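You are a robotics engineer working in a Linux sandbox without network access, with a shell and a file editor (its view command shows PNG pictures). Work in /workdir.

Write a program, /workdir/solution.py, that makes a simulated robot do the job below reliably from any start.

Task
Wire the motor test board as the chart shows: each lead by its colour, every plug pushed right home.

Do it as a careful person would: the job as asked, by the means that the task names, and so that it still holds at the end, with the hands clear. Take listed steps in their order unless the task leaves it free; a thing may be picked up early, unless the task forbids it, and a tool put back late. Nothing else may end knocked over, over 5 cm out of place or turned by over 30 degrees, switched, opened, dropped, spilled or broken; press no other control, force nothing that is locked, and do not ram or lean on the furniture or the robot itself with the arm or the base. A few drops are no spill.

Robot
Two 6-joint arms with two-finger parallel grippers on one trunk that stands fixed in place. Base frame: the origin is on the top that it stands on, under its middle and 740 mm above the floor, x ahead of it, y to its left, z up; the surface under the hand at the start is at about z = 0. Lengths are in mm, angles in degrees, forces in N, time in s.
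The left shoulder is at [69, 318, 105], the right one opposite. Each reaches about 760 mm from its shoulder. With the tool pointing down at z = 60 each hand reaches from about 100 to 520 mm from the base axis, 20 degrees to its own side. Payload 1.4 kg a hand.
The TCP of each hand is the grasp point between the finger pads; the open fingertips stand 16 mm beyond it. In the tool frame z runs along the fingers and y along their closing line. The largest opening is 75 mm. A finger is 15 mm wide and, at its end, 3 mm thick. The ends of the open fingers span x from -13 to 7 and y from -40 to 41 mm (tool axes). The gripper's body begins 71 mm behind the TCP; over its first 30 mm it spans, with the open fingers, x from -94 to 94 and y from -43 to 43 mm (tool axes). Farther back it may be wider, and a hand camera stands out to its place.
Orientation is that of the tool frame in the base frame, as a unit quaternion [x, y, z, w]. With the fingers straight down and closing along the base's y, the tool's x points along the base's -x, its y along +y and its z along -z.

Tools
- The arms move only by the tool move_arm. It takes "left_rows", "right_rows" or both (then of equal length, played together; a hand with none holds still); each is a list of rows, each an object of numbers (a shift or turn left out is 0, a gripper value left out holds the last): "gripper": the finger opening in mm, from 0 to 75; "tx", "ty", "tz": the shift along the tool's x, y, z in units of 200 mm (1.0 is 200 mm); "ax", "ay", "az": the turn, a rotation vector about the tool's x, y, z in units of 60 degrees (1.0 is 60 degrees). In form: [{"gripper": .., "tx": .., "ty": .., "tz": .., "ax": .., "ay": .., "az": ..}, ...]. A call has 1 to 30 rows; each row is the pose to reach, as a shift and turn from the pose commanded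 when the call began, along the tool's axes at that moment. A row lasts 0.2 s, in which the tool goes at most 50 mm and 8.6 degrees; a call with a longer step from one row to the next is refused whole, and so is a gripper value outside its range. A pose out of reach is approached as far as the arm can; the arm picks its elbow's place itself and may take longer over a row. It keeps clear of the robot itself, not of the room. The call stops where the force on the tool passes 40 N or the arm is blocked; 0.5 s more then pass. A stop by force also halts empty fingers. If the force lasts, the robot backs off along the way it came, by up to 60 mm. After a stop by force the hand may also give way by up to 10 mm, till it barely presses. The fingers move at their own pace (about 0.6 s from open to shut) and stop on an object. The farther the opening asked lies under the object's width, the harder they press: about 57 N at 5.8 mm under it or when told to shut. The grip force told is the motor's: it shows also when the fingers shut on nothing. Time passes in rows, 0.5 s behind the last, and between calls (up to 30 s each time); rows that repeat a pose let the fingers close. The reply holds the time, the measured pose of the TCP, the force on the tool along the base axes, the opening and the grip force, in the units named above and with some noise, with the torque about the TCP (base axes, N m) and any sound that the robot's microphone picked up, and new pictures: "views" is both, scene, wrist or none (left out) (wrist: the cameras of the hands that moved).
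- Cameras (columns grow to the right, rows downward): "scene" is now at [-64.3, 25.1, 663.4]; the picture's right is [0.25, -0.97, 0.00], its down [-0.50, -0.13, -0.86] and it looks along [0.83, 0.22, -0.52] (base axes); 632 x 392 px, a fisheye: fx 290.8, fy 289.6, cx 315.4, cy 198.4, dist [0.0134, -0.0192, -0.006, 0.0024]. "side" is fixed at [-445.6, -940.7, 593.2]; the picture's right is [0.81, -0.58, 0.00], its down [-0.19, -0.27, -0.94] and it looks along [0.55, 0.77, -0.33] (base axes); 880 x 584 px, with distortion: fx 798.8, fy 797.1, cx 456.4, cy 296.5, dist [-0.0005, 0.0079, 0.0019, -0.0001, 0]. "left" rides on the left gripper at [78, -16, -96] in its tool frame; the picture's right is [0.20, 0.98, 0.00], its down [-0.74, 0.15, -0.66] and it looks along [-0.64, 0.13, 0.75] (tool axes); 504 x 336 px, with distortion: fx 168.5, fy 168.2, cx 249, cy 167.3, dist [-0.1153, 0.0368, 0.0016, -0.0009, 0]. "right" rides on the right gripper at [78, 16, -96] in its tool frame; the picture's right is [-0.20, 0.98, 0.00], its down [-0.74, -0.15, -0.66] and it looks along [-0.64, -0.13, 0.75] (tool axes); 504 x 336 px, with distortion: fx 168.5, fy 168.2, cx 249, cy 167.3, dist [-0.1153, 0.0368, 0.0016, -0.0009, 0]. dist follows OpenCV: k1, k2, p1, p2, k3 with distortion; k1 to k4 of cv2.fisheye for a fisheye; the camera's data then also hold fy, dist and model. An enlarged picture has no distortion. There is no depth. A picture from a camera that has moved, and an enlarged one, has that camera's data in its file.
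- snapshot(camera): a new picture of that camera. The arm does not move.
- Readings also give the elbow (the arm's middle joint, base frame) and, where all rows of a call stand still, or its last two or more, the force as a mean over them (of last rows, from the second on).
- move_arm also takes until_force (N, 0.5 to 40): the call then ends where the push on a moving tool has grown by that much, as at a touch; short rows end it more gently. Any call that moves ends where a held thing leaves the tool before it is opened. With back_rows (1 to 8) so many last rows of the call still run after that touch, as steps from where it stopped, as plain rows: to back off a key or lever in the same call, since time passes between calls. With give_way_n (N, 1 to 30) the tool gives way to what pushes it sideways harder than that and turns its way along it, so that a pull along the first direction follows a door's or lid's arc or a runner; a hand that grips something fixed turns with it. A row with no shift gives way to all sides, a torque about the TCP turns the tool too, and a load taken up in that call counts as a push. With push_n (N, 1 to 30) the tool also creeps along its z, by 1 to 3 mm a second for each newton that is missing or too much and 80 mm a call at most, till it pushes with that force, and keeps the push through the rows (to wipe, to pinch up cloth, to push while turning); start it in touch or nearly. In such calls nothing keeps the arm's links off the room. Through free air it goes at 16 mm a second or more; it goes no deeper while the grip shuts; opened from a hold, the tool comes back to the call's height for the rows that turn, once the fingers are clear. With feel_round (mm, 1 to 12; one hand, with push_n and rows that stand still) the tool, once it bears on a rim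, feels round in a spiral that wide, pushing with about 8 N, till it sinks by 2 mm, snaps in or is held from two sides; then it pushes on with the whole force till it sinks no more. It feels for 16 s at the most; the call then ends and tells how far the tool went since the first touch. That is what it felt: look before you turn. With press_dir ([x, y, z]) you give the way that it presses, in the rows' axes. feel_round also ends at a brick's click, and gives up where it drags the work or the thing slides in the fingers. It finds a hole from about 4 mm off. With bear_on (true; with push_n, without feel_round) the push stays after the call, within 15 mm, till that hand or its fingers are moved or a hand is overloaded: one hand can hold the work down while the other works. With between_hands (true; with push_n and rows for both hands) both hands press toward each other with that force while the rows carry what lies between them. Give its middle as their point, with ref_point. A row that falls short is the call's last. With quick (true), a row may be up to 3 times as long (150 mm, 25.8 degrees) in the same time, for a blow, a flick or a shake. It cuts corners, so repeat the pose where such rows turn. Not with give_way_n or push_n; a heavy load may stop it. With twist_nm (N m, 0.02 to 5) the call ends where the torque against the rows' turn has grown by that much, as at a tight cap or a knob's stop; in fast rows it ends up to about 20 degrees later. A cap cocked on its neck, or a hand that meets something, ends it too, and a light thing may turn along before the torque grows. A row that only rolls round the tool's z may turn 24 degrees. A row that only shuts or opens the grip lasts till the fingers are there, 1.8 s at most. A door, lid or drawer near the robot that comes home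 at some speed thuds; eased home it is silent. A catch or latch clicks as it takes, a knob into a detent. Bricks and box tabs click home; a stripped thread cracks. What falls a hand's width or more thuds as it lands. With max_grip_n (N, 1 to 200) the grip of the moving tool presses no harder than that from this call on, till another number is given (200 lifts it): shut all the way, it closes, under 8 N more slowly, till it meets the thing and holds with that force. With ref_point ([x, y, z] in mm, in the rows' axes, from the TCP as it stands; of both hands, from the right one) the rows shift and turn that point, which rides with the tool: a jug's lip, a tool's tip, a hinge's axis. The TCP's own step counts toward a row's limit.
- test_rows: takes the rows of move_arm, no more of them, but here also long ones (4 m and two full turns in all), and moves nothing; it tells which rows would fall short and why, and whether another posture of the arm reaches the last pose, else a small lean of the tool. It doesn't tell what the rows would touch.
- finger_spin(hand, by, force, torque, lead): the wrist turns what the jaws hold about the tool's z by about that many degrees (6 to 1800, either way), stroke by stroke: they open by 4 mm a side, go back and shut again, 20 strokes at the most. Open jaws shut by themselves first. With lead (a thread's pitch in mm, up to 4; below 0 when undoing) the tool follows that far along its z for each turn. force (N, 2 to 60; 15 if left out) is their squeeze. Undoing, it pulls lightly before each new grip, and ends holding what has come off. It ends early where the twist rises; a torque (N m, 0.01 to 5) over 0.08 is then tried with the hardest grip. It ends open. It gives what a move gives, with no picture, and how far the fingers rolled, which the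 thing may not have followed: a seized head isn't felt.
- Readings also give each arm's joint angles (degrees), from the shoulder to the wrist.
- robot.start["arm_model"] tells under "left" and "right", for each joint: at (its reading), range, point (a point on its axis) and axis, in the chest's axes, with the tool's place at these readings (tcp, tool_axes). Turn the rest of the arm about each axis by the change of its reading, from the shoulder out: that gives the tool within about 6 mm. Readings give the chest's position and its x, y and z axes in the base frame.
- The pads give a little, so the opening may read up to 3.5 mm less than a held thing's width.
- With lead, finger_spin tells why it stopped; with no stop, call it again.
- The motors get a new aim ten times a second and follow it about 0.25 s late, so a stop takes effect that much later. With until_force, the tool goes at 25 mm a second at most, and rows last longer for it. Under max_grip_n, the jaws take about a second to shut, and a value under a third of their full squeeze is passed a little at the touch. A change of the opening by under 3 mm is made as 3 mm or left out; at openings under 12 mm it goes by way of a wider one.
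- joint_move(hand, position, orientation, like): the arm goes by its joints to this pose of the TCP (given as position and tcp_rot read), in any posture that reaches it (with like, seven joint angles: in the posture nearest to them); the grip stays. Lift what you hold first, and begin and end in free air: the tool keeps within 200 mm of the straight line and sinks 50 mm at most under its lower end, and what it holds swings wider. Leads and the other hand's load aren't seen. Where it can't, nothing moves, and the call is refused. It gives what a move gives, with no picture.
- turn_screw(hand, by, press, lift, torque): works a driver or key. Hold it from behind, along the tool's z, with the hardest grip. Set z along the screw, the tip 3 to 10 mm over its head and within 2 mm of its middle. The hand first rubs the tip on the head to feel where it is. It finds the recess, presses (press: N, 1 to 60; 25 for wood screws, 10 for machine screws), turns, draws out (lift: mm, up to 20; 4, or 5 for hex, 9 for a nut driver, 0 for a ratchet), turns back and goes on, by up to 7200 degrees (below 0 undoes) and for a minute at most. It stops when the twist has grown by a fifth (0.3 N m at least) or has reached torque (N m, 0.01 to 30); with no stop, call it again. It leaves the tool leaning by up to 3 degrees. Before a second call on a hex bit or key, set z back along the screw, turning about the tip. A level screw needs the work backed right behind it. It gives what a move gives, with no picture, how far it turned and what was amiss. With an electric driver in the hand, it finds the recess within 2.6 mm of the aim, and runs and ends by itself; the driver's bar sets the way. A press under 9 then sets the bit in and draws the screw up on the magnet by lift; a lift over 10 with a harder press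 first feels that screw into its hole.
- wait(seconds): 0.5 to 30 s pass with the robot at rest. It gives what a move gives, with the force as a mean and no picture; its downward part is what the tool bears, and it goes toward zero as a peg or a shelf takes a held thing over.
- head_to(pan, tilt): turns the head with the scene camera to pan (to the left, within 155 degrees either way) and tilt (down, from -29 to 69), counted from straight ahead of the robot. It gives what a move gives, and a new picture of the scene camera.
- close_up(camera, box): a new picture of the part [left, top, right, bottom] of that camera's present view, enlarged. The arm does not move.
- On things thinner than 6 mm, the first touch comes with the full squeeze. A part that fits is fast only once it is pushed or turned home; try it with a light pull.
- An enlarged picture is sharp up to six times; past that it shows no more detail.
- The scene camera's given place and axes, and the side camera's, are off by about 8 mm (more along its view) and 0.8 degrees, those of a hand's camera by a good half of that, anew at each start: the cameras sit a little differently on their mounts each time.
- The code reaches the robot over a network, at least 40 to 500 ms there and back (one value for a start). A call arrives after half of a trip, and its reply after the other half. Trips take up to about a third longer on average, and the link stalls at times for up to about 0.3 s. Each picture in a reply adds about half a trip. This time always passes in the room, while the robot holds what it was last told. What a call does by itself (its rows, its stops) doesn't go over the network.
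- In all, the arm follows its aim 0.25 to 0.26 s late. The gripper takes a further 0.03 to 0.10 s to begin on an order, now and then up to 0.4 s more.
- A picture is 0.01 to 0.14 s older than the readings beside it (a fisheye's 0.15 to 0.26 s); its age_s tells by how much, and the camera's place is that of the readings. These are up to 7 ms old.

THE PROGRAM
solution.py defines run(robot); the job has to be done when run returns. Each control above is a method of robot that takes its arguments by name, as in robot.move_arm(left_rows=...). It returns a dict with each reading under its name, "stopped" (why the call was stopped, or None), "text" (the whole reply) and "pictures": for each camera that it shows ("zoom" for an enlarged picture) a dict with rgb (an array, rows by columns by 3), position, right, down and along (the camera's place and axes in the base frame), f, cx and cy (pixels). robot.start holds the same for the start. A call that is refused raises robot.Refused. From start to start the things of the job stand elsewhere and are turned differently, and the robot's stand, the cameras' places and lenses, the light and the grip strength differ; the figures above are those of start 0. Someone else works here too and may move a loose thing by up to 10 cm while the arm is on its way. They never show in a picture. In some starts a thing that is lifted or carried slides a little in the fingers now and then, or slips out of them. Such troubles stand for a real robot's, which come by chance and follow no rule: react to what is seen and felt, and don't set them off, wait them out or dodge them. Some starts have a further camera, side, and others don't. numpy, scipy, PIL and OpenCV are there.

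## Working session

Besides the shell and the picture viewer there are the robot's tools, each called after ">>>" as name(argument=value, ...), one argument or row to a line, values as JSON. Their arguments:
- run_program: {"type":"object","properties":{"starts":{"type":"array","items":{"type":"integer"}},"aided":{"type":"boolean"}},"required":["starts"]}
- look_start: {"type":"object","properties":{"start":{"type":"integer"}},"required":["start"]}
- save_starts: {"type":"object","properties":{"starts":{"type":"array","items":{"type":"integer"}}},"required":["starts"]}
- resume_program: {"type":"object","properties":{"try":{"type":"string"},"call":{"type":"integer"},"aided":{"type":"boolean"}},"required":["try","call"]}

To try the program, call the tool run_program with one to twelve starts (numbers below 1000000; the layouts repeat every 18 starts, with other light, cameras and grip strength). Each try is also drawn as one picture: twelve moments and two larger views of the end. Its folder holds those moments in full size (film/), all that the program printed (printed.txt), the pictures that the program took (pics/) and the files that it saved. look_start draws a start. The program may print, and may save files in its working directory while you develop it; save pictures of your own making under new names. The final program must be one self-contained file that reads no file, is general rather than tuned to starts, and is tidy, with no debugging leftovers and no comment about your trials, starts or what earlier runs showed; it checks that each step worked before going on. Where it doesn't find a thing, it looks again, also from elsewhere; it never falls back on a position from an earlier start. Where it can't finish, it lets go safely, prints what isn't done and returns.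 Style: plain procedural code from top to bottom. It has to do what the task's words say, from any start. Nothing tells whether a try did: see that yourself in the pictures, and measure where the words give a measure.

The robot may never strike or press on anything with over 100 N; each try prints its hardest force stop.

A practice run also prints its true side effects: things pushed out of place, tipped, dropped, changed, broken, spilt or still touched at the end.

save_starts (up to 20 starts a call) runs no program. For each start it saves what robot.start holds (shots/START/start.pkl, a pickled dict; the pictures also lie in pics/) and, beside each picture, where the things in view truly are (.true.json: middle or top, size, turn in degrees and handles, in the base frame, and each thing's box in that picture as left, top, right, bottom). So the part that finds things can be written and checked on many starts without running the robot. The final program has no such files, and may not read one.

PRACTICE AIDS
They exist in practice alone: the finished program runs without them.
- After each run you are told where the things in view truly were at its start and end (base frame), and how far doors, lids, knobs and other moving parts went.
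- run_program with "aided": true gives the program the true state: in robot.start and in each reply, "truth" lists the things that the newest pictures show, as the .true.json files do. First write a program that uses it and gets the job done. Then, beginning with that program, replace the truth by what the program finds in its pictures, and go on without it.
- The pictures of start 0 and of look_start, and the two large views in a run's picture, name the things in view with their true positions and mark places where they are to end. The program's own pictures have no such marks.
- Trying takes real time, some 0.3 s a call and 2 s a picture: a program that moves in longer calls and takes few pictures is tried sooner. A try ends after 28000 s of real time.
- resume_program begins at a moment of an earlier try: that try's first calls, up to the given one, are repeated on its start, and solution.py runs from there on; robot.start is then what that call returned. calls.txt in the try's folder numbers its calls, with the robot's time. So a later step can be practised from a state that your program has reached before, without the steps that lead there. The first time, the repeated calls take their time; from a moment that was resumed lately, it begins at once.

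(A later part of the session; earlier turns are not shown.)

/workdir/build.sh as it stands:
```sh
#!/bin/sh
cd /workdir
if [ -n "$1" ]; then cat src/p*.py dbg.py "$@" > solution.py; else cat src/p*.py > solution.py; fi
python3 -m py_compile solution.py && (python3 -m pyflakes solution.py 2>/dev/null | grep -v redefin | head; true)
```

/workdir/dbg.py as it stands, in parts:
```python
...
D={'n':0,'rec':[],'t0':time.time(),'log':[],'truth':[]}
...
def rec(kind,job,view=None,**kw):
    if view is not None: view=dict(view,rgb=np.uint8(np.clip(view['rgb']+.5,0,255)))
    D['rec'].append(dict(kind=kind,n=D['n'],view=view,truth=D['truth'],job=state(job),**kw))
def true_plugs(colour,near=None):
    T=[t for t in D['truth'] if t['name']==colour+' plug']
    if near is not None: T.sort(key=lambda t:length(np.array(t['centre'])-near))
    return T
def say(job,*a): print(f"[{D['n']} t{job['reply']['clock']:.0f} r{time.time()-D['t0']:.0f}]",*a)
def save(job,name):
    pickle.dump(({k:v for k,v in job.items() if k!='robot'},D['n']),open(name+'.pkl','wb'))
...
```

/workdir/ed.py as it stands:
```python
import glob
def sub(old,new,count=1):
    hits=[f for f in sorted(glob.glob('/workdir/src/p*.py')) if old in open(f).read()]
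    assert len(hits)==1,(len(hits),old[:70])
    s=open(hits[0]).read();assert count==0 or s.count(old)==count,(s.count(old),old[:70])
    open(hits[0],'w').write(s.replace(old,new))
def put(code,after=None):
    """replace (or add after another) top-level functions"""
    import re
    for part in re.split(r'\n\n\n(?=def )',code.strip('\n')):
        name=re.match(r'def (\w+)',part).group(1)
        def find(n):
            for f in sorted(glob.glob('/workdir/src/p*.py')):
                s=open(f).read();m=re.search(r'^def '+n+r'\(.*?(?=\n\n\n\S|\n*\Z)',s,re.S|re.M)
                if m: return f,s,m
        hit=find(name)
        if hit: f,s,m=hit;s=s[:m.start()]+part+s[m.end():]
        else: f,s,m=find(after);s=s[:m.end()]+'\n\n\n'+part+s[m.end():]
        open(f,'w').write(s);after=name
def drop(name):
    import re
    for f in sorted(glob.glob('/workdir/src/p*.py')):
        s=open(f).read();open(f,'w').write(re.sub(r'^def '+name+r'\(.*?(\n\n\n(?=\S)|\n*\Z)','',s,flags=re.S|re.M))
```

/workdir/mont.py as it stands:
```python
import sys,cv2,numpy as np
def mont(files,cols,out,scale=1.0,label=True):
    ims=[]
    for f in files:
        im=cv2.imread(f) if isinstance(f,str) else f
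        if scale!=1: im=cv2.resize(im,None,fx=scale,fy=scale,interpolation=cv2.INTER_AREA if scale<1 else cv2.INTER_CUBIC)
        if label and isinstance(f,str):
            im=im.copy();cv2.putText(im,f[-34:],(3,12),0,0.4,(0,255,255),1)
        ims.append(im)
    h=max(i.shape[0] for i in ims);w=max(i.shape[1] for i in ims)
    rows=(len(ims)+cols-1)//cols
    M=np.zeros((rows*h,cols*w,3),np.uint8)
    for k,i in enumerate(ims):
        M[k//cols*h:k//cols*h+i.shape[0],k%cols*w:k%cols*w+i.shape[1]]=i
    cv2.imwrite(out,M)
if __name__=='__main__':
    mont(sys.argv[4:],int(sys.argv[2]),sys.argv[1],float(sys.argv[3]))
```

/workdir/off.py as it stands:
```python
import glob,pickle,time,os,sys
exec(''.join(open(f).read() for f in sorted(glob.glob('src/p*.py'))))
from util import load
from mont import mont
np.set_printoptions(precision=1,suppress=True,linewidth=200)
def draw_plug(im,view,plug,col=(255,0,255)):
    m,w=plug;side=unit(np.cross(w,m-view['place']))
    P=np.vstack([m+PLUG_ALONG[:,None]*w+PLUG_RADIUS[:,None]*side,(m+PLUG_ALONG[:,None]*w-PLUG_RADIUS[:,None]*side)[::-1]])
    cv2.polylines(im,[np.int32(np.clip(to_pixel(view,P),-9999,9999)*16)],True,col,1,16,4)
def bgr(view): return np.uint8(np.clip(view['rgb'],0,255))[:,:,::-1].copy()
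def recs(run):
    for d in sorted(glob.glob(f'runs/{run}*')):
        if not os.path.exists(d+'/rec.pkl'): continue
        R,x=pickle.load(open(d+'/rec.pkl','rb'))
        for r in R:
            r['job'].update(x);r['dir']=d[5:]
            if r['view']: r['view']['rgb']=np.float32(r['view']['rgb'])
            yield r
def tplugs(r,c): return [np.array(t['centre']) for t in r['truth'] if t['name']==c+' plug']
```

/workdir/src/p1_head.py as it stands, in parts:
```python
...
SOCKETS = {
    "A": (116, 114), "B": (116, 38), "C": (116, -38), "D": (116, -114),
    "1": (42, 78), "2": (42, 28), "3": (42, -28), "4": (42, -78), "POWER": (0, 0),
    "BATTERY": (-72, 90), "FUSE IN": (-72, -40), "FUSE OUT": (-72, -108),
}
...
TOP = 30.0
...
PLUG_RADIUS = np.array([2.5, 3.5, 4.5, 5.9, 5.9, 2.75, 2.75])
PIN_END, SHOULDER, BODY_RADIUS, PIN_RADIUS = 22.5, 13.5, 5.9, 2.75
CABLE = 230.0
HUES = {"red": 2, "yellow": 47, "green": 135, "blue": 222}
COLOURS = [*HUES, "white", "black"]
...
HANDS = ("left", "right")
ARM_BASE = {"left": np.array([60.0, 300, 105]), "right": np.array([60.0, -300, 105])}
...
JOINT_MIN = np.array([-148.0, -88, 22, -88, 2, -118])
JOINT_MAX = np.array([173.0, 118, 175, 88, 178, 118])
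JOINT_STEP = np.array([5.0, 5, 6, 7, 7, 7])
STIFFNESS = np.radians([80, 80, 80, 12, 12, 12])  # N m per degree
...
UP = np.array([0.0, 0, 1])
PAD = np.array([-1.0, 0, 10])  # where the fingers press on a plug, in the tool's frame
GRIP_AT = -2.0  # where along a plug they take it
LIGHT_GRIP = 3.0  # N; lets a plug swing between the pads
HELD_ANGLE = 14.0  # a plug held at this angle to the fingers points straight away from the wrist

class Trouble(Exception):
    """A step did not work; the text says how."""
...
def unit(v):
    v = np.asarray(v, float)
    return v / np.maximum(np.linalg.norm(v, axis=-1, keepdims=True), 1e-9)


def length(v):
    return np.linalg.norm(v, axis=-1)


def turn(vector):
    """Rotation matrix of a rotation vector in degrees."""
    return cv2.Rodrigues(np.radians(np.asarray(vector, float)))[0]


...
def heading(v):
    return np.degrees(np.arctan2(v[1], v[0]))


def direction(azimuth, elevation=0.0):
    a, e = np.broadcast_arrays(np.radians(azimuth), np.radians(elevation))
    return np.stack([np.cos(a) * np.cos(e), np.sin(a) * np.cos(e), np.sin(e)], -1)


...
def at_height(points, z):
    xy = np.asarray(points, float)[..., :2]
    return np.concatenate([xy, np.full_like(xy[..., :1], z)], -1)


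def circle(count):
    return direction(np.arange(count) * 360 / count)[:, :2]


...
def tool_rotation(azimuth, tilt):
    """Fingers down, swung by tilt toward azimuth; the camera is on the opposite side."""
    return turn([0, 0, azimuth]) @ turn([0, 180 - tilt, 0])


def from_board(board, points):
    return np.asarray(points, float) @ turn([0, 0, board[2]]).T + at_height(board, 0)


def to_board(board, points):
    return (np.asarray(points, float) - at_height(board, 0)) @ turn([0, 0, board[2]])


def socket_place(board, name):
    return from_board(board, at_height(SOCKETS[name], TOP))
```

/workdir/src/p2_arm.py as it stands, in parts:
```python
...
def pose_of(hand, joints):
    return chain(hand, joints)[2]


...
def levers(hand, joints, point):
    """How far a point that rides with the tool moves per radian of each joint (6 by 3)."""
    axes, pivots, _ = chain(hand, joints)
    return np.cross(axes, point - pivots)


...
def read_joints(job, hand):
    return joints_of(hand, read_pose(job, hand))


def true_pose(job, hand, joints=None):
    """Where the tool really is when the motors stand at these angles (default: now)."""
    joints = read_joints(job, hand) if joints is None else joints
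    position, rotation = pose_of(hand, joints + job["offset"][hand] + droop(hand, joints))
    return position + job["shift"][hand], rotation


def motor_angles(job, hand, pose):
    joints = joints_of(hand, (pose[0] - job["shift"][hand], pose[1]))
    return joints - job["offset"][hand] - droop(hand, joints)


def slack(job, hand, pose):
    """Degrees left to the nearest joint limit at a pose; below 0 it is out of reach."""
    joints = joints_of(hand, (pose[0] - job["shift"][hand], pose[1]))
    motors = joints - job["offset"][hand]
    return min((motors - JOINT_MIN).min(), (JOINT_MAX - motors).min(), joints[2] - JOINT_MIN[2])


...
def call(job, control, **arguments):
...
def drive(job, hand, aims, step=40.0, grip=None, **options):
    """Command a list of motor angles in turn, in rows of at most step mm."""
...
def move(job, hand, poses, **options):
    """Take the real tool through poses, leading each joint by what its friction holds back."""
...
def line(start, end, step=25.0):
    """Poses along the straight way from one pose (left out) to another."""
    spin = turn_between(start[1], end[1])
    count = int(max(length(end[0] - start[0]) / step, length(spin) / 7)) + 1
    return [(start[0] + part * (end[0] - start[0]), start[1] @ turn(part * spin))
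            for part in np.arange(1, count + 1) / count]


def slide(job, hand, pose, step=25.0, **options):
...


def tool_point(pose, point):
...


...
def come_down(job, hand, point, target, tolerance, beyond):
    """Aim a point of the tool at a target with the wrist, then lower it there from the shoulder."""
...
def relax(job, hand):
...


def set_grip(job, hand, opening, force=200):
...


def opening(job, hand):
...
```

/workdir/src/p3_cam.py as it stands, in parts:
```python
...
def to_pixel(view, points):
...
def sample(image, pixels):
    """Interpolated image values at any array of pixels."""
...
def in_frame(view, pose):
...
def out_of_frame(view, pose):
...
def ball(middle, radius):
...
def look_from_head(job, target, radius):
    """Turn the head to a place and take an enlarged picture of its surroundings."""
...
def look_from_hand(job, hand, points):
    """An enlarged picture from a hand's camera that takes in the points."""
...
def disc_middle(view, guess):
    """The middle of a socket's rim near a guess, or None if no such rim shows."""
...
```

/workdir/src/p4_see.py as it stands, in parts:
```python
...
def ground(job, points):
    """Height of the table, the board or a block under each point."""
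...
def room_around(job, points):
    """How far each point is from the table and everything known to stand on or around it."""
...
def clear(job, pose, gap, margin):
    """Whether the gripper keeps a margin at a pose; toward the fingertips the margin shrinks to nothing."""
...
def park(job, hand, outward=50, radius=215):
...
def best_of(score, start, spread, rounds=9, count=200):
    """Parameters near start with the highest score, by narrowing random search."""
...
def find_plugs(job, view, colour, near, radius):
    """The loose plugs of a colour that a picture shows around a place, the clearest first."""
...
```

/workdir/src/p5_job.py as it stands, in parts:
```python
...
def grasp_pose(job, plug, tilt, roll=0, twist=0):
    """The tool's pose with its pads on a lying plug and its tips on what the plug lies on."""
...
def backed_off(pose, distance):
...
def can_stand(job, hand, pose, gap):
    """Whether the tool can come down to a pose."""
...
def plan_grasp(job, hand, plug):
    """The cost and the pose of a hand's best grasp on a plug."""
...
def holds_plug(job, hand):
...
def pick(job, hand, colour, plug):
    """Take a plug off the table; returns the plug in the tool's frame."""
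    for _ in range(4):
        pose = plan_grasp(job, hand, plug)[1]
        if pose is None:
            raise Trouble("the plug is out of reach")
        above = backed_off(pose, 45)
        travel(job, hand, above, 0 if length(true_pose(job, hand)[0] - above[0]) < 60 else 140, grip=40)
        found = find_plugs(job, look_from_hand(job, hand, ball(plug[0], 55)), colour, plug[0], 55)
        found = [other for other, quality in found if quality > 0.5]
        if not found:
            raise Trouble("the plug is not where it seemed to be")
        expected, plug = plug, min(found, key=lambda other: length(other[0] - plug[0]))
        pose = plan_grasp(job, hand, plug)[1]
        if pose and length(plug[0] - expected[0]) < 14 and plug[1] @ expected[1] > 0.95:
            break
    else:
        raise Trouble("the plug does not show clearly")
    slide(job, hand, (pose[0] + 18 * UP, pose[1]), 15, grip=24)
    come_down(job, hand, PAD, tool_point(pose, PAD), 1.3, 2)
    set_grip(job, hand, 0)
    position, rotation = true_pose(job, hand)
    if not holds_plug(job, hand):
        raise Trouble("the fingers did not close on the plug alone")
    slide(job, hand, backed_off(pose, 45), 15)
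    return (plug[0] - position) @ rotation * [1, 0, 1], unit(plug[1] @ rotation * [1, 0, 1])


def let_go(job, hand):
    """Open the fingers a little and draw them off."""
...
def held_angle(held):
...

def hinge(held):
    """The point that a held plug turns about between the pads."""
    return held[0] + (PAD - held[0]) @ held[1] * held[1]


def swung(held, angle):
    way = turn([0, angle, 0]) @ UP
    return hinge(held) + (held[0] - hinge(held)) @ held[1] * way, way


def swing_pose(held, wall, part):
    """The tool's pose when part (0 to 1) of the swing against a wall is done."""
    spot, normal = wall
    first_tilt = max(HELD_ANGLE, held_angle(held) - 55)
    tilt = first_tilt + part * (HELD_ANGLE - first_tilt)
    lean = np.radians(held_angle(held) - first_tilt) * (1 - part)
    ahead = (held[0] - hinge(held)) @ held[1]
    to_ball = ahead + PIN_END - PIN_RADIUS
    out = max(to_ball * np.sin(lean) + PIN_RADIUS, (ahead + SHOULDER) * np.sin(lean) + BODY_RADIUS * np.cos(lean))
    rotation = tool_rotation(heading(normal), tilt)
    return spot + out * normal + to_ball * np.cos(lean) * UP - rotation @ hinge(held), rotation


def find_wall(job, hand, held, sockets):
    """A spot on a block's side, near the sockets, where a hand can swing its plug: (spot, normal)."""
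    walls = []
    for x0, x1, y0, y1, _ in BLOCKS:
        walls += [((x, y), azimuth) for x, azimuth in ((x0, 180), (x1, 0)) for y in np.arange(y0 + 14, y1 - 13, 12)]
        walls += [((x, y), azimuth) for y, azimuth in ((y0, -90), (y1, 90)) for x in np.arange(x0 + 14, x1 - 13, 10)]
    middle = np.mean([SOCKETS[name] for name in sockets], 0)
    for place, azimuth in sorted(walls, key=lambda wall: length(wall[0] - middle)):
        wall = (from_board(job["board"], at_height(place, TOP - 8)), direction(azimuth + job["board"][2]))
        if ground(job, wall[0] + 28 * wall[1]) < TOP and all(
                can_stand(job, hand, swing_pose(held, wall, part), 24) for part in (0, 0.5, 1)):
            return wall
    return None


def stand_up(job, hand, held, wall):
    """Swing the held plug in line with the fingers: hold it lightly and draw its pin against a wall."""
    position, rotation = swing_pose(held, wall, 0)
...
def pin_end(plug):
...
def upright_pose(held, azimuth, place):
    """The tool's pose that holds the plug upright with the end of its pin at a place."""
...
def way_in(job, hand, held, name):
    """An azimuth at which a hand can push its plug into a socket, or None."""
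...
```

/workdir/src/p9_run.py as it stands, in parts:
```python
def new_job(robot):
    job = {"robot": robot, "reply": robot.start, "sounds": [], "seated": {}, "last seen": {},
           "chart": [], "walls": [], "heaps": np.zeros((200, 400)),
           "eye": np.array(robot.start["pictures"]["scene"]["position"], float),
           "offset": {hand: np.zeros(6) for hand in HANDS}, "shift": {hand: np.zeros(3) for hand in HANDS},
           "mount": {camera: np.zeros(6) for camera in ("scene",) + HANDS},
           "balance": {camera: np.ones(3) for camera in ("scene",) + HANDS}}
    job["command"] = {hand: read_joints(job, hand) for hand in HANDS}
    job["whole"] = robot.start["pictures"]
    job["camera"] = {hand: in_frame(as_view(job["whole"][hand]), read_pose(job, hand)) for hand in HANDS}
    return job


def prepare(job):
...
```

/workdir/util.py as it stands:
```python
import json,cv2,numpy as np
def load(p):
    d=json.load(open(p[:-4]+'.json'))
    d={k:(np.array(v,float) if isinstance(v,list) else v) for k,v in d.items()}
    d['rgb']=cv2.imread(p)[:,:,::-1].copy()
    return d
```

View /workdir/v/a.png

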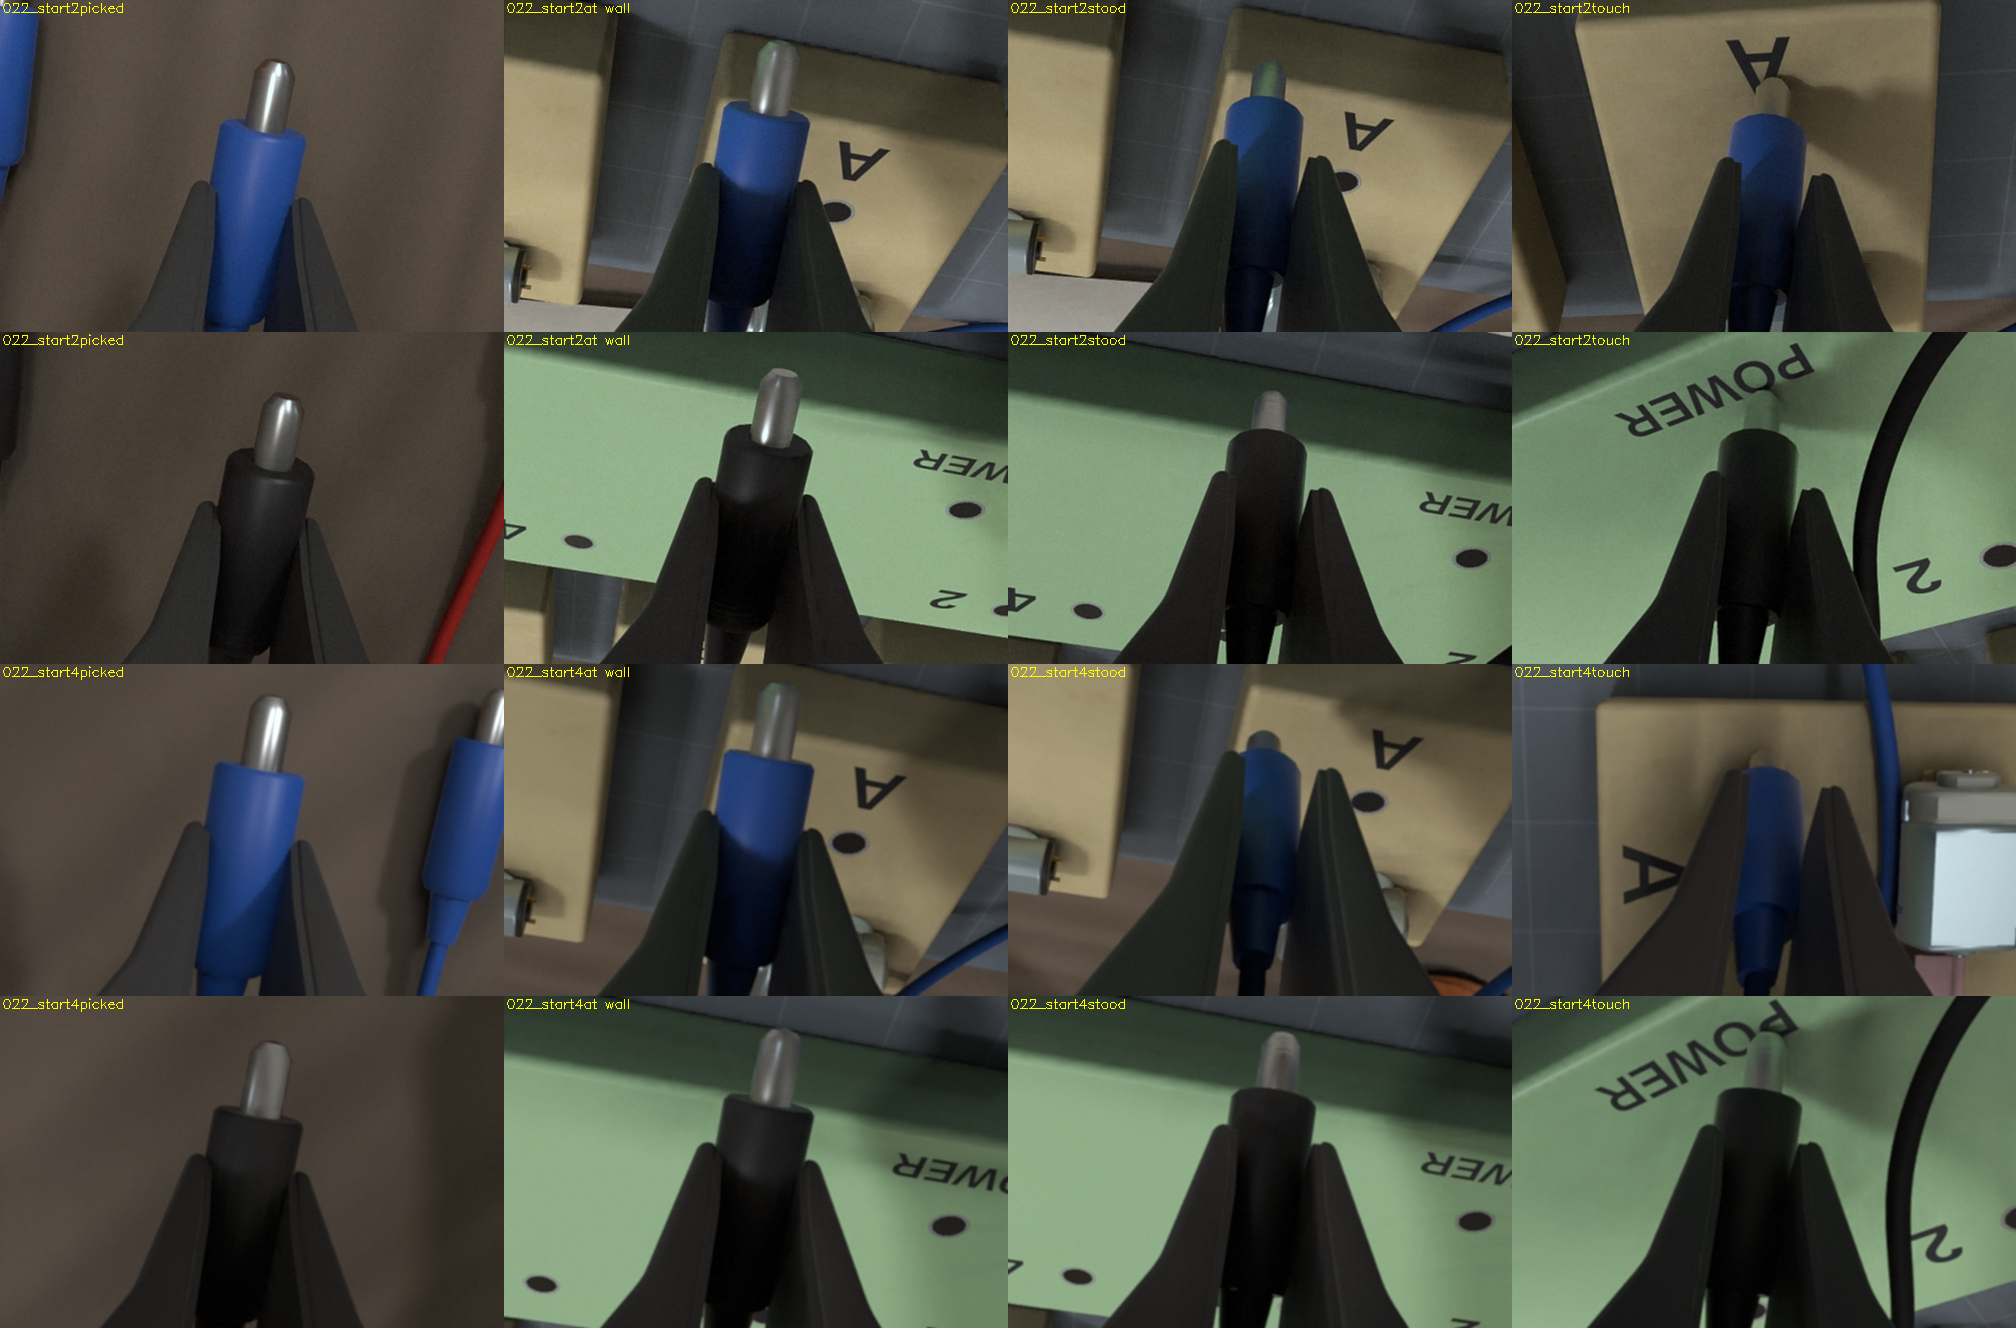

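```bash
cd /workdir && python3 - <<'E'
from ed import *
sub("GRIP_AT = -2.0","GRIP_AT = -5.5")
sub("LIGHT_GRIP = 3.0","LIGHT_GRIP = 1.5")
sub("HELD_ANGLE = 14.0  # a plug held at this angle to the fingers points straight away from the wrist","HELD_ANGLE = 20.0  # held at this angle to the fingers, a plug points about straight away from the wrist")
sub("PIN_END, SHOULDER, BODY_RADIUS, PIN_RADIUS = 22.5, 13.5, 5.9, 2.75","PIN_END, SHOULDER, HEEL, BODY_RADIUS, PIN_RADIUS = 22.5, 13.5, -11.0, 5.9, 2.75")
put('''
def hinge(held):
    """The point that a held plug turns about between the pads."""
    return held[0] + HEEL * held[1]


def swung(held, angle):
    way = turn([0, angle, 0]) @ UP
    return hinge(held) - HEEL * way, way


def look_at_held(job, hand, held):
    """An enlarged picture of the held plug's front end, as a view in the tool's frame."""
    pose = true_pose(job, hand)
    return in_frame(look_from_hand(job, hand, ball(tool_point(pose, held[0] + SHOULDER * held[1]), 20)), pose)


def edge_score(view, image, middles, ways):
    """How sharply an image changes across the outlines of plugs' shoulders and pins (0 to 1)."""
    rays = unit(middles + SHOULDER * ways - view["place"])
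    sides = unit(np.cross(ways, rays))[:, None]
    forward = np.cross(rays[:, None], sides)
    squash = np.abs((ways * rays).sum(-1))[:, None, None] + 0.02
    # A probe lies on a circle round the plug: (along the plug, radius, angle from straight ahead).
    probes = [(SHOULDER - 0.1, BODY_RADIUS - 0.1, angle) for angle in (12, 34, 46, 58)]
    probes += [(11, BODY_RADIUS, 90), (19.5, PIN_RADIUS, 90), (20.7, PIN_RADIUS, 90)]
    probes += [(PIN_END, 1.75, angle) for angle in (5, 18, 32, 45)]
    along, radius, angle = np.vstack([probes, np.array(probes) * [1, 1, -1]]).T[..., None]
    sine, cosine = np.sin(np.radians(angle)), np.cos(np.radians(angle))
    points = middles[:, None] + along * ways[:, None] + radius * (sine * sides + squash * cosine * forward)
    normals = 0.2 * unit(squash * sine * sides + cosine * forward)
    steps = length(sample(image, to_pixel(view, points + normals)) - sample(image, to_pixel(view, points - normals)))
    return (steps / (steps + 0.4)).mean(1)


def fit_held(views, held, slide_spread, angle_spread):
    """The held plug as the pictures show it, given what was expected and how surely; and how clear it is."""
    images = [cv2.GaussianBlur(np.log(view["rgb"] + 15), (0, 0), 1.2) for view in views]
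    across = unit(np.cross([0, 1, 0], pin_end(held) - views[0]["place"]))

    def plugs(changes):
        ways = direction(0, 90 - held_angle(held) - changes[:, 2])
        return hinge(held) + changes[:, :1] * across + changes[:, 1:2] * [0, 1, 0] - HEEL * ways, ways

    def score(changes):
        edges = np.mean([edge_score(view, image, *plugs(changes)) for view, image in zip(views, images)], 0)
        return edges - 0.012 * np.log1p((changes / [slide_spread, 1, angle_spread]) ** 2).sum(1)

    grid = np.array(list(itertools.product(np.arange(-11, 11, 0.3), (-1.2, -0.6, 0, 0.6, 1.2), range(-28, 29, 2))))
    best, clearness = max((best_of(score, start, [0.2, 0.3, 1], 5, 100) for start in grid[score(grid).argsort()[-5:]]),
                          key=lambda fit: fit[1])
    middles, ways = plugs(best[None])
    return (middles[0], ways[0]), clearness
''','swung')
E
cat > theld.py <<'E'
exec(open('off.py').read())
ims=[]
for r in recs(sys.argv[1]):
    if r['kind']!='held' or r['tag']=='picked': continue
    pose=true_pose(r['job'],r['hand']);v=in_frame(r['view'],pose)
    T=sorted((t for t in r['truth'] if t['name']==r['colour']+' plug'),key=lambda t:length(t['centre']-pose[0]))
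    true=T[0].get('tilt',0)+np.degrees(np.arcsin(-pose[1][2,0]));t0=time.time()
    if r['tag']=='at wall': views=[v];h,q=fit_held(views,r['held'],3,3);h0=swung(h,28)
    else:
        views=[v]+(views if r['tag']=='touch' else []);h,q=fit_held(views,h0,2.5,10)
    print(r['dir'],r['colour'],r['tag'],hinge(h),round(held_angle(h),1),'true',round(true,1),round(float(q),2),round(time.time()-t0,2))
    im=bgr(v);draw_plug(im,v,h);ims.append(im[:220,150:400])
mont(ims,6,'v/a.png')
E
OMP_NUM_THREADS=1 python3 theld.py 022
```

```text
022_start2 blue at wall [-7.7  0.3  6.8] 68.9 true 69.4 0.55 0.08
022_start2 blue stood [-8.3  0.5  6.5] 23.4 true 25.8 0.5 0.06
022_start2 blue touch [-8.8  0.4  6.2] 27.3 true 25.6 0.51 0.12
022_start2 black at wall [-9.6  0.7  8.2] 77.2 true 77.8 0.61 0.06
022_start2 black stood [-10.2   0.7   7.8] 29.5 true 26.9 0.57 0.06
022_start2 black touch [-10.2   0.7   7.8] 29.6 true 27.1 0.59 0.11
022_start4 blue at wall [-7.1 -0.4  6.2] 61.7 true 62.8 0.48 0.06
022_start4 blue stood [-9.2 -0.4  5.1] 6.0 true 23.1 0.5 0.06
022_start4 blue touch [-9.2 -0.4  5. ] 6.2 true 5.7 0.37 0.11
022_start4 black at wall [-9.  -0.1  6.1] 63.9 true 65.0 0.48 0.06
022_start4 black stood [-10.3  -0.3   5.4] 44.8 true 42.8 0.6 0.06
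022_start4 black touch [-10.3  -0.3   5.4] 44.5 true 43.2 0.6 0.11
022_start6 blue at wall [-8.4 -0.5  5.9] 59.3 true 64.0 0.47 0.06
022_start6 blue stood [-8.5 -0.5  5.9] 43.3 true 42.9 0.54 0.05
022_start6 blue touch [-8.5 -0.6  5.8] 43.6 true 43.3 0.54 0.11
022_start9 blue at wall [-7.  -0.4  4.4] 62.6 true 63.3 0.53 0.06
022_start9 blue stood [-7.1 -0.3  4.3] 39.7 true 39.0 0.58 0.06
022_start9 blue touch [-7.2 -0.3  4.3] 39.9 true 39.3 0.56 0.11
```

```bash
cd /workdir && python3 - <<'E'
from ed import *
put('''
def pushing(hand, joints, point, force):
    """The command that makes a point of the tool push with a force while the motors stand at these angles."""
    return joints + levers(hand, joints, tool_point(pose_of(hand, joints), point)) @ force / 1000 / STIFFNESS


def raised(job, hand, pose, height, reach):
    """Motor angles above a pose, no farther out than reach; the tool leans outward if it has to."""
    outward = at_height(pose[0] - ARM_BASE[hand], 0)
    radius, lean = min(length(outward), reach), 0
    for _ in range(60):
        place = at_height(ARM_BASE[hand] + radius * unit(outward), max(height, pose[0][2]))
        joints = motor_angles(job, hand, (place, turn(lean * np.cross(unit(outward), UP)) @ pose[1]))
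        if joints[3] > JOINT_MAX[3] - 1:
            lean += 3
        elif joints[2] < JOINT_MIN[2]:
            radius -= 10
        else:
            break
    return np.clip(joints, JOINT_MIN, JOINT_MAX)


def travel(job, hand, pose, height=140, hanging=0, **options):
    """Go to a pose through free air: up, round whatever is in the way of the hand or its load, and down."""
    start, routes = true_pose(job, hand), []
    for first, last in ((700, 700), (700, 380), (380, 700), (380, 380), (300, 300), (230, 230)):
        stops = [raised(job, hand, end, height, reach)
                 for end, reach in ((start, 700), (start, first), (pose, last), (pose, 700))]
        across = [true_pose(job, hand, stops[0])]
        for here, there in zip(stops, stops[1:]):
            count = int(np.ceil(np.abs((there - here) / JOINT_STEP).max()))
            across += [true_pose(job, hand, joints) for joints in np.linspace(here, there, count + 1)[1:]]
        route = line(start, across[0], 40) + across[1:] + line(across[-1], pose, 40)
        faults = sum(not clear(job, each, opening(job, hand), 25) for each in route)
        if hanging:
            faults += 0.1 * sum(room_around(job, position - hanging * UP) < 70 for position, _ in across)
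        routes.append((faults, route))
        if not faults:
            break
    move(job, hand, min(routes, key=lambda route: route[0])[1], step=49, **options)


def swing_pose(held, wall, part):
    """The tool's pose when part (0 to 1) of the swing against a wall is done."""
    spot, normal = wall
    first_tilt = max(HELD_ANGLE, held_angle(held) - 55)
    rotation = tool_rotation(heading(normal), first_tilt + min(part, 1) * (HELD_ANGLE - first_tilt))
    lean = np.radians(held_angle(held) - first_tilt) * (1 - part)
    heel = spot + stand_off(lean) * normal + (PIN_END - PIN_RADIUS - HEEL) * np.cos(lean) * UP
    return heel - rotation @ hinge(held), rotation


def swing(job, hand, held, wall):
    """Hold the plug lightly and draw its pin against a wall; returns how it should be held then."""
    def out(pose):
        return (tool_point(pose, hinge(held)) - wall[0]) @ wall[1]

    position, rotation = swing_pose(held, wall, 0)
    start = (position + 4 * wall[1], rotation)
    slide(job, hand, (start[0] + 16 * UP, rotation), 15)
    come_down(job, hand, PAD, tool_point(start, PAD), 1.8, 0)
    set_grip(job, hand, 0, LIGHT_GRIP)
    parts, done = np.linspace(1.2, 0, 25), 0
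    outs = [out(swing_pose(held, wall, part)) for part in parts]
    for _ in range(12):
        aim = motor_angles(job, hand, swing_pose(held, wall, min(done + 0.35, 1.05)))
        drive(job, hand, [aim + job["command"][hand] - read_joints(job, hand)], step=6)
        pose = true_pose(job, hand)
        done = np.interp(out(pose), outs, parts)
        if out(pose) < BODY_RADIUS + 1.2:
            break
    set_grip(job, hand, 0)
    leans = np.arange(-15, 60)
    return swung(held, HELD_ANGLE + np.interp(out(pose), stand_off(np.radians(leans)), leans))


def stand_up(job, hand, held, sockets):
    """Bring the held plug in line with the fingers; returns it and the view that shows it so."""
    wall = find_wall(job, hand, held, sockets)
    if wall is None:
        raise Trouble("there is no room to stand the plug up")
    spread = 4
    for attempt in range(5):
        rotation = swing_pose(held, wall, 0)[1]
        showing = (at_height(wall[0], TOP + (8 if attempt else 16)) - rotation @ pin_end(held), rotation)
        if attempt:
            slide(job, hand, (true_pose(job, hand)[0] + 4 * wall[1] + 20 * UP, rotation), 12)
        travel(job, hand, showing, 0 if attempt else 130)
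        view = look_at_held(job, hand, held)
        held, clearness = fit_held([view], held, 3, spread)
        if not holds_plug(job, hand) or clearness < 0.3 or not -13 < hinge(held)[0] < 1 or held_angle(held) < 2:
            raise Trouble("the plug has slipped in the fingers")
        if held_angle(held) < HELD_ANGLE + 9:
            return held, view
        held, spread = swing(job, hand, held, wall), 10
    raise Trouble("the plug does not swing")
''','swing_pose')
put('''
def stand_off(lean):
    """How far a plug's heel is from a wall that its front end touches, at a lean in radians."""
    return np.maximum((PIN_END - PIN_RADIUS - HEEL) * np.sin(lean) + PIN_RADIUS,
                      (SHOULDER - HEEL) * np.sin(lean) + BODY_RADIUS * np.cos(lean))
''','fit_held')
put('''
def sunk(job, hand, held):
    """How far the pin's end is below the sockets' tops."""
    return TOP - tool_point(true_pose(job, hand), pin_end(held))[2]


def touch_and_look(job, hand, held, view, name, azimuth, side):
    """Rest the pin beside a socket; returns the held plug and the socket's place as they show there."""
    socket = socket_place(job["board"], name)
    beside = socket + 2 * direction(azimuth) + 9.5 * side * direction(azimuth + 90)
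    above = upright_pose(held, azimuth, beside + 10 * UP)
    travel(job, hand, above, 0 if length(true_pose(job, hand)[0] - above[0]) < 45 else 125)
    come_down(job, hand, pin_end(held), beside, 2, 7)
    close = look_at_held(job, hand, held)
    held, _ = fit_held([close, view], held, 2, 3)
    pose = true_pose(job, hand)
    ray = unit(pin_end(held) - close["place"])
    depth_error = sunk(job, hand, held) / (pose[1] @ ray)[2]
    seen = disc_middle(out_of_frame(close, pose), socket)
    if seen is not None and length(seen - socket) < 4:
        socket = seen
    return (held[0] + np.clip(depth_error, -6, 6) * ray, held[1]), socket


def push_home(job, hand, held, azimuth, socket):
    """Set the pin on a socket and push; returns whether the plug snapped in."""
    slide(job, hand, upright_pose(held, azimuth, socket + 7 * UP), 12)
    job["sounds"].clear()
    come_down(job, hand, pin_end(held), socket, 0.6, 8)
    if sunk(job, hand, held) < 0.8:
        return False
    home = motor_angles(job, hand, upright_pose(held, azimuth, socket - 9 * UP))
    for force in (10, 18, 25, 32):
        drive(job, hand, [pushing(hand, home, pin_end(held), -force * UP)], step=10)
        if "snap" in job["sounds"] and force > 10:
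            break
    relax(job, hand)
    return job["sounds"][-1:] == ["snap"] and sunk(job, hand, held) > 6


def plug_in(job, hand, held, view, name):
    azimuth = way_in(job, hand, held, name)
    if azimuth is None:
        raise Trouble(f"socket {name} is out of reach")
    for side in (1, -1, 1):
        held, socket = touch_and_look(job, hand, held, view, name, azimuth, side * (np.sign(azimuth) or 1))
        if not holds_plug(job, hand):
            raise Trouble("the plug has slipped out of the fingers")
        for ahead in (0, 1.5, -1.5):
            if push_home(job, hand, held, azimuth, socket + ahead * direction(azimuth)):
                return
    raise Trouble(f"the plug does not go into socket {name}")
''','way_in')
s=open('src/p5_job.py').read().rstrip('\n')+'''


# ---------------------------------------------------------------- laying plugs down

def flat_room(job, plug):
    """How much level, empty ground lies all round a plug, up to 50 mm."""
    radii = np.arange(5, 55, 5)
    points = plug[0] + radii[:, None, None] * at_height(circle(16), 0)
    level = np.abs(ground(job, points) + BODY_RADIUS - plug[0][2]) < 1
    return 5 * np.cumprod((level & (room_around(job, points + 30 * UP) > 14)).all(1)).sum()


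def lying_at(job, place, azimuth):
    return at_height(place, ground(job, place) + BODY_RADIUS), direction(azimuth)


def handiness(job, hand, plug):
    """A quick guess at the cost of a hand's grasp on a plug that comes to lie about like this."""
    for tilt in (-25, -15, -5, 5):
        poses = [backed_off(grasp_pose(job, plug, tilt, 0, twist), 45) for twist in (-12, 12)]
        if all(slack(job, hand, pose) > 4 for pose in poses) and clear(job, grasp_pose(job, plug, tilt), 22, 25):
            return tilt + 25
    return 200


def spots_near(job, name):
    """Ways for a plug to lie while the other end of its lead is in a socket."""
    socket = socket_place(job["board"], name)
    spots = [lying_at(job, socket + distance * direction(azimuth), azimuth)
             for distance in (165, 150, 180, 135, 195) for azimuth in range(0, 360, 8)]
    return [spot for spot in spots if spot[0][2] < TOP and flat_room(job, spot) >= 20]


def hanging_pose(job, hand, held, place, height):
    """A pose of the tool at that height from which the lead's other plug hangs over a place."""
    outward = heading(place - ARM_BASE[hand])
    pose = (at_height(place - HANG_OUT * direction(outward), 0), tool_rotation(outward, max(35, held_angle(held) - 35)))
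    return true_pose(job, hand, raised(job, hand, pose, height, 700))


def lay_other_plug(job, hand, held, sockets):
    """Lift the whole lead and lay its hanging plug down where it can be taken later."""
    middle = np.mean([socket_place(job["board"], name) for name in sockets], 0)
    spot, way = min(spots_near(job, sockets[0]), key=lambda spot: (
        handiness(job, hand, spot) - 2.5 * flat_room(job, spot) + 1.5 * max(0, length(spot[0] - middle) - 165)))
    foot = spot + PIN_END * way
    travel(job, hand, hanging_pose(job, hand, held, foot, CARRY_HEIGHT), CARRY_HEIGHT, HANG_DOWN)
    call(job, "wait", seconds=1.0)
    if not holds_plug(job, hand):
        raise Trouble("the plug has slipped out of the fingers")
    move(job, hand, [hanging_pose(job, hand, held, foot - back * way, spot[2] + HANG_DOWN - down)
                     for back, down in ((0, -30), (0, 15), (25, 40), (70, 65), (120, 80))], step=16)


def put_down(job, hand, held, colour, taker):
    """Lay the held plug down where the taker can get a good grasp on it."""
    tethers = [name for name in job["wiring"][colour] if name in job["seated"]]
    places = [(x, y, 0) for x in range(-100, 101, 50) for y in (-250, 250, -320, 320)] + [(-190, 0, 0)]
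    spots = spots_near(job, tethers[0]) if tethers else [
        lying_at(job, place, azimuth) for place in from_board(job["board"], places) for azimuth in range(0, 360, 30)]
    forward, here = np.sign(held[1][0]), true_pose(job, hand)[0]
    tilt = max(held_angle(held) - 90 * forward, -25)
    for spot in sorted(spots, key=lambda spot: (handiness(job, taker, spot) - 2 * flat_room(job, spot)
                                                + 0.05 * length(spot[0] - here))):
        for lean in (0, 12, 24):
            position, rotation = grasp_pose(job, spot, tilt + lean, 0, 90 - 90 * forward)
            lowest = tool_point((position, rotation), pin_end(held))[2]
            pose = (position + max(3, spot[0][2] - lowest) * UP, rotation)
            if can_stand(job, hand, pose, 26):
                travel(job, hand, pose, 130 if tethers else 160)
                let_go(job, hand)
                job["last seen"][colour] = [spot[0]]
                return
    raise Trouble("there is nowhere to put the plug down")


'''
open('src/p5_job.py','w').write(s)
sub("CABLE = 230.0\n","HANG_OUT, HANG_DOWN = 50.0, 215.0  # where a lead's other end hangs from the hand that holds one plug\nCARRY_HEIGHT = 340.0\n")
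sub('''    foot = spot + PIN_END * way
''','''    foot = spot + PIN_END * way
    job["last seen"][colour] = [spot]
''')
sub("def lay_other_plug(job, hand, held, sockets)","def lay_other_plug(job, hand, held, colour, sockets)")
s=open('src/p9_run.py').read()
s='''# ---------------------------------------------------------------- the job

def locate(job, colour):
    """The loose plugs of a colour; the head looks where they last were, then all over, round the arms."""
    x, y, _ = job["board"]
    wide = [(450, y + 440), (220, y + 450), (480, y - 420), (x, y), (200, y - 420)]
    places = [(place, 150) for place in job["last seen"].get(colour, [])] + [(place, 330) for place in wide]
    for outward, radius in ((50, 215), (-35, 380), (10, 400)):
        for place, size in places:
            place = at_height(place, 0)
            hand = "left" if place[1] > 0 else "right"
            for each in sorted(HANDS, key=lambda each: each == hand):
                park(job, each, *((outward, radius) if each == hand else ()))
            found = find_plugs(job, look_from_head(job, place, size), colour, place, size + 30)
            for (middle, _), quality in found[:3] if size > 150 else []:
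                found = find_plugs(job, look_from_head(job, middle, 150), colour, middle, 180)
                if any(quality > 0.5 for _, quality in found):
                    break
            plugs = [plug for plug, quality in found if quality > 0.5
                     and all(length(plug[0] - other) > 12 for other in job["mistaken"])]
            if plugs:
                job["last seen"][colour] = [plugs[0][0]]
                return plugs[:2]
    job["mistaken"].clear()
    raise Trouble(f"no loose {colour} plug is in sight")


def next_plug(job, colour, sockets):
    """Put a plug into the first of its lead's empty sockets, or else move it to where that can be done."""
    usual = swung((PAD - GRIP_AT * direction(0), direction(0)), HELD_ANGLE)
    takers = [hand for hand in HANDS if all(way_in(job, hand, usual, name) is not None for name in sockets)]
    takers = takers or [hand for hand in HANDS if way_in(job, hand, usual, sockets[0]) is not None]
    if not takers:
        raise Trouble(f"socket {sockets[0]} is out of reach")
    cost, hand, plug = min(((plan_grasp(job, hand, plug)[0] + 200 * (hand not in takers), hand, plug)
                            for plug in locate(job, colour) for hand in HANDS), key=lambda choice: choice[0])
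    park(job, HANDS[hand == "left"])
    job["busy"] = hand
    held = job["held"] = pick(job, hand, colour, plug)
    if hand not in takers or not 0 < held_angle(held) < 103 or find_wall(job, hand, held, sockets) is None:
        put_down(job, hand, held, colour, hand if hand in takers else takers[0])
        return
    if len(sockets) == 2:
        lay_other_plug(job, hand, held, colour, sockets)
    job["held"], view = stand_up(job, hand, held, job["wiring"][colour])
    plug_in(job, hand, job["held"], view, sockets[0])
    job["seated"][sockets[0]] = colour
    let_go(job, hand)


def free_hand(job, colour):
    """After a mishap, put down whatever the busy hand holds and draw it off."""
    hand = job["busy"]
    try:
        if holds_plug(job, hand):
            set_grip(job, hand, 0)
            put_down(job, hand, job["held"], colour, hand)
        else:
            let_go(job, hand)
    except Trouble:
        drive(job, hand, [read_joints(job, hand)], grip=26)


def empty_sockets(job, colour):
    return [name for name in job["wiring"][colour] if name not in job["seated"]]


def wire(job, colour):
    for _ in range(7):
        if not empty_sockets(job, colour):
            return
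        try:
            next_plug(job, colour, empty_sockets(job, colour))
        except Trouble as trouble:
            print(f"{colour} lead: {trouble}")
            free_hand(job, colour)


'''+s+'''

def lead_order(job):
    """Far sockets before near ones, and inner before outer."""
    first = {colour: SOCKETS[names[0]] for colour, names in job["wiring"].items()}
    return sorted(first, key=lambda colour: (-first[colour][0], abs(first[colour][1])))
'''
s=s.replace('"last seen": {},','"last seen": {},\n           "mistaken": [], "busy": "left", "held": None,')
open('src/p9_run.py','w').write(s)
sub('''        if not found:
            raise Trouble("the plug is not where''','''        if not found:
            job["mistaken"].append(plug[0])
            raise Trouble("the plug is not where''')
E
cat > m3.py <<'E'
def hook(name,after=None,before=None):
    f=globals()[name]
    def g(*a,**k):
        if before: before(*a,**k)
        r=f(*a,**k)
        if after: after(r,*a,**k)
        return r
    globals()[name]=g
def B(job,p): return to_board(job['board'],p).round().astype(int)
def f1(x): return round(float(x),1)
def log(*a): print(f"[{D['n']} t{D['job']['reply']['clock']:.0f} r{time.time()-D['t0']:.0f}]",*a,file=D['f'],flush=True)
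def tr(job): return [(B(job,t['centre']).tolist(),t.get('tilt')) for t in true_plugs(D['c'])]
hook('solve_calibration',lambda r,job,s,t:log('cal',round(r,2),job['board'],list(t),[len(v) for v in s.values()]))
hook('next_plug',before=lambda job,c,s:(D.update(c=c),call(job,'wait',seconds=.5),save(job,f"job{D['n']}"),log('==',c,s)))
hook('find_plugs',lambda r,job,v,c,near,rad:(rec('hand' if rad<100 else 'head',job,v,near=near,radius=rad,colour=c),log('  see',rad,[(B(job,p[0]).tolist(),round(heading(p[1])),round(float(q),2)) for p,q in r[:3]])))
hook('pick',lambda r,job,h,c,p:log(' picked',h,hinge(r),round(held_angle(r)),opening(job,h)))
hook('put_down',lambda r,job,*a:log(' put down',B(job,job['last seen'][D['c']][0])))
hook('lay_other_plug',lambda r,job,*a:log(' laid',B(job,job['last seen'][D['c']][0])))
hook('look_at_held',lambda r,job,h,held:rec('held',job,r,hand=h,colour=D['c'],held=held))
hook('fit_held',lambda r,v,held,*a:log('  held',hinge(r[0]),f1(held_angle(r[0])),'exp',f1(held_angle(held)),round(float(r[1]),2),opening(D['job'],D['job']['busy']),tr(D['job'])))
hook('swing',lambda r,job,h,held,w:log('  swung at',B(job,w[0]),round(heading(w[1]))))
hook('touch_and_look',lambda r,job,h,held,v,n,az,s:log('  touch az',round(az),'hinge',hinge(r[0]),'socket off',r[1]-socket_place(job['board'],n)))
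hook('come_down',lambda r,job,h,p,t,tol,b:tol<1 and log('  down',tool_point(true_pose(job,h),p)-t))
hook('push_home',lambda r,job,h,held,az,s:log('  push',r,tool_point(true_pose(job,h),pin_end(held))-s,job['sounds']))
def main(job):
    D['job']=job;D['f']=open('log.txt','w')
    if 'wiring' not in job: prepare(job)
    for c in lead_order(job)[:LEADS]: wire(job,c)
    for h in HANDS: park(job,h)
    rec('end',job,look_from_head(job,from_board(job['board'],[20,0,40]),210))
    say(job,len(job['seated']),'seated')
LEADS=6
E
cat > m4.py <<'E'
LEADS=2
def hang(r,job,control,**k):
    if control=='wait' and k['seconds']==1:
        h=job['busy'];p,R=true_pose(job,h);o=heading(p-ARM_BASE[h]);look_from_head(job,p-150*UP,330)
        log('  hang',[(np.array(t['centre'])-p)@turn([0,0,o]) for t in true_plugs(D['c'],p)],np.degrees(np.arcsin(-R[2,0])))
        for k in range(2): call(job,'wait',seconds=.6);call(job,'snapshot',camera='scene');log('  hang',[(np.array(t['centre'])-p)@turn([0,0,o]) for t in true_plugs(D['c'],p)[1:]])
hook('call',hang)
E
./build.sh m3.py m4.py
```

```text
(no output)
```

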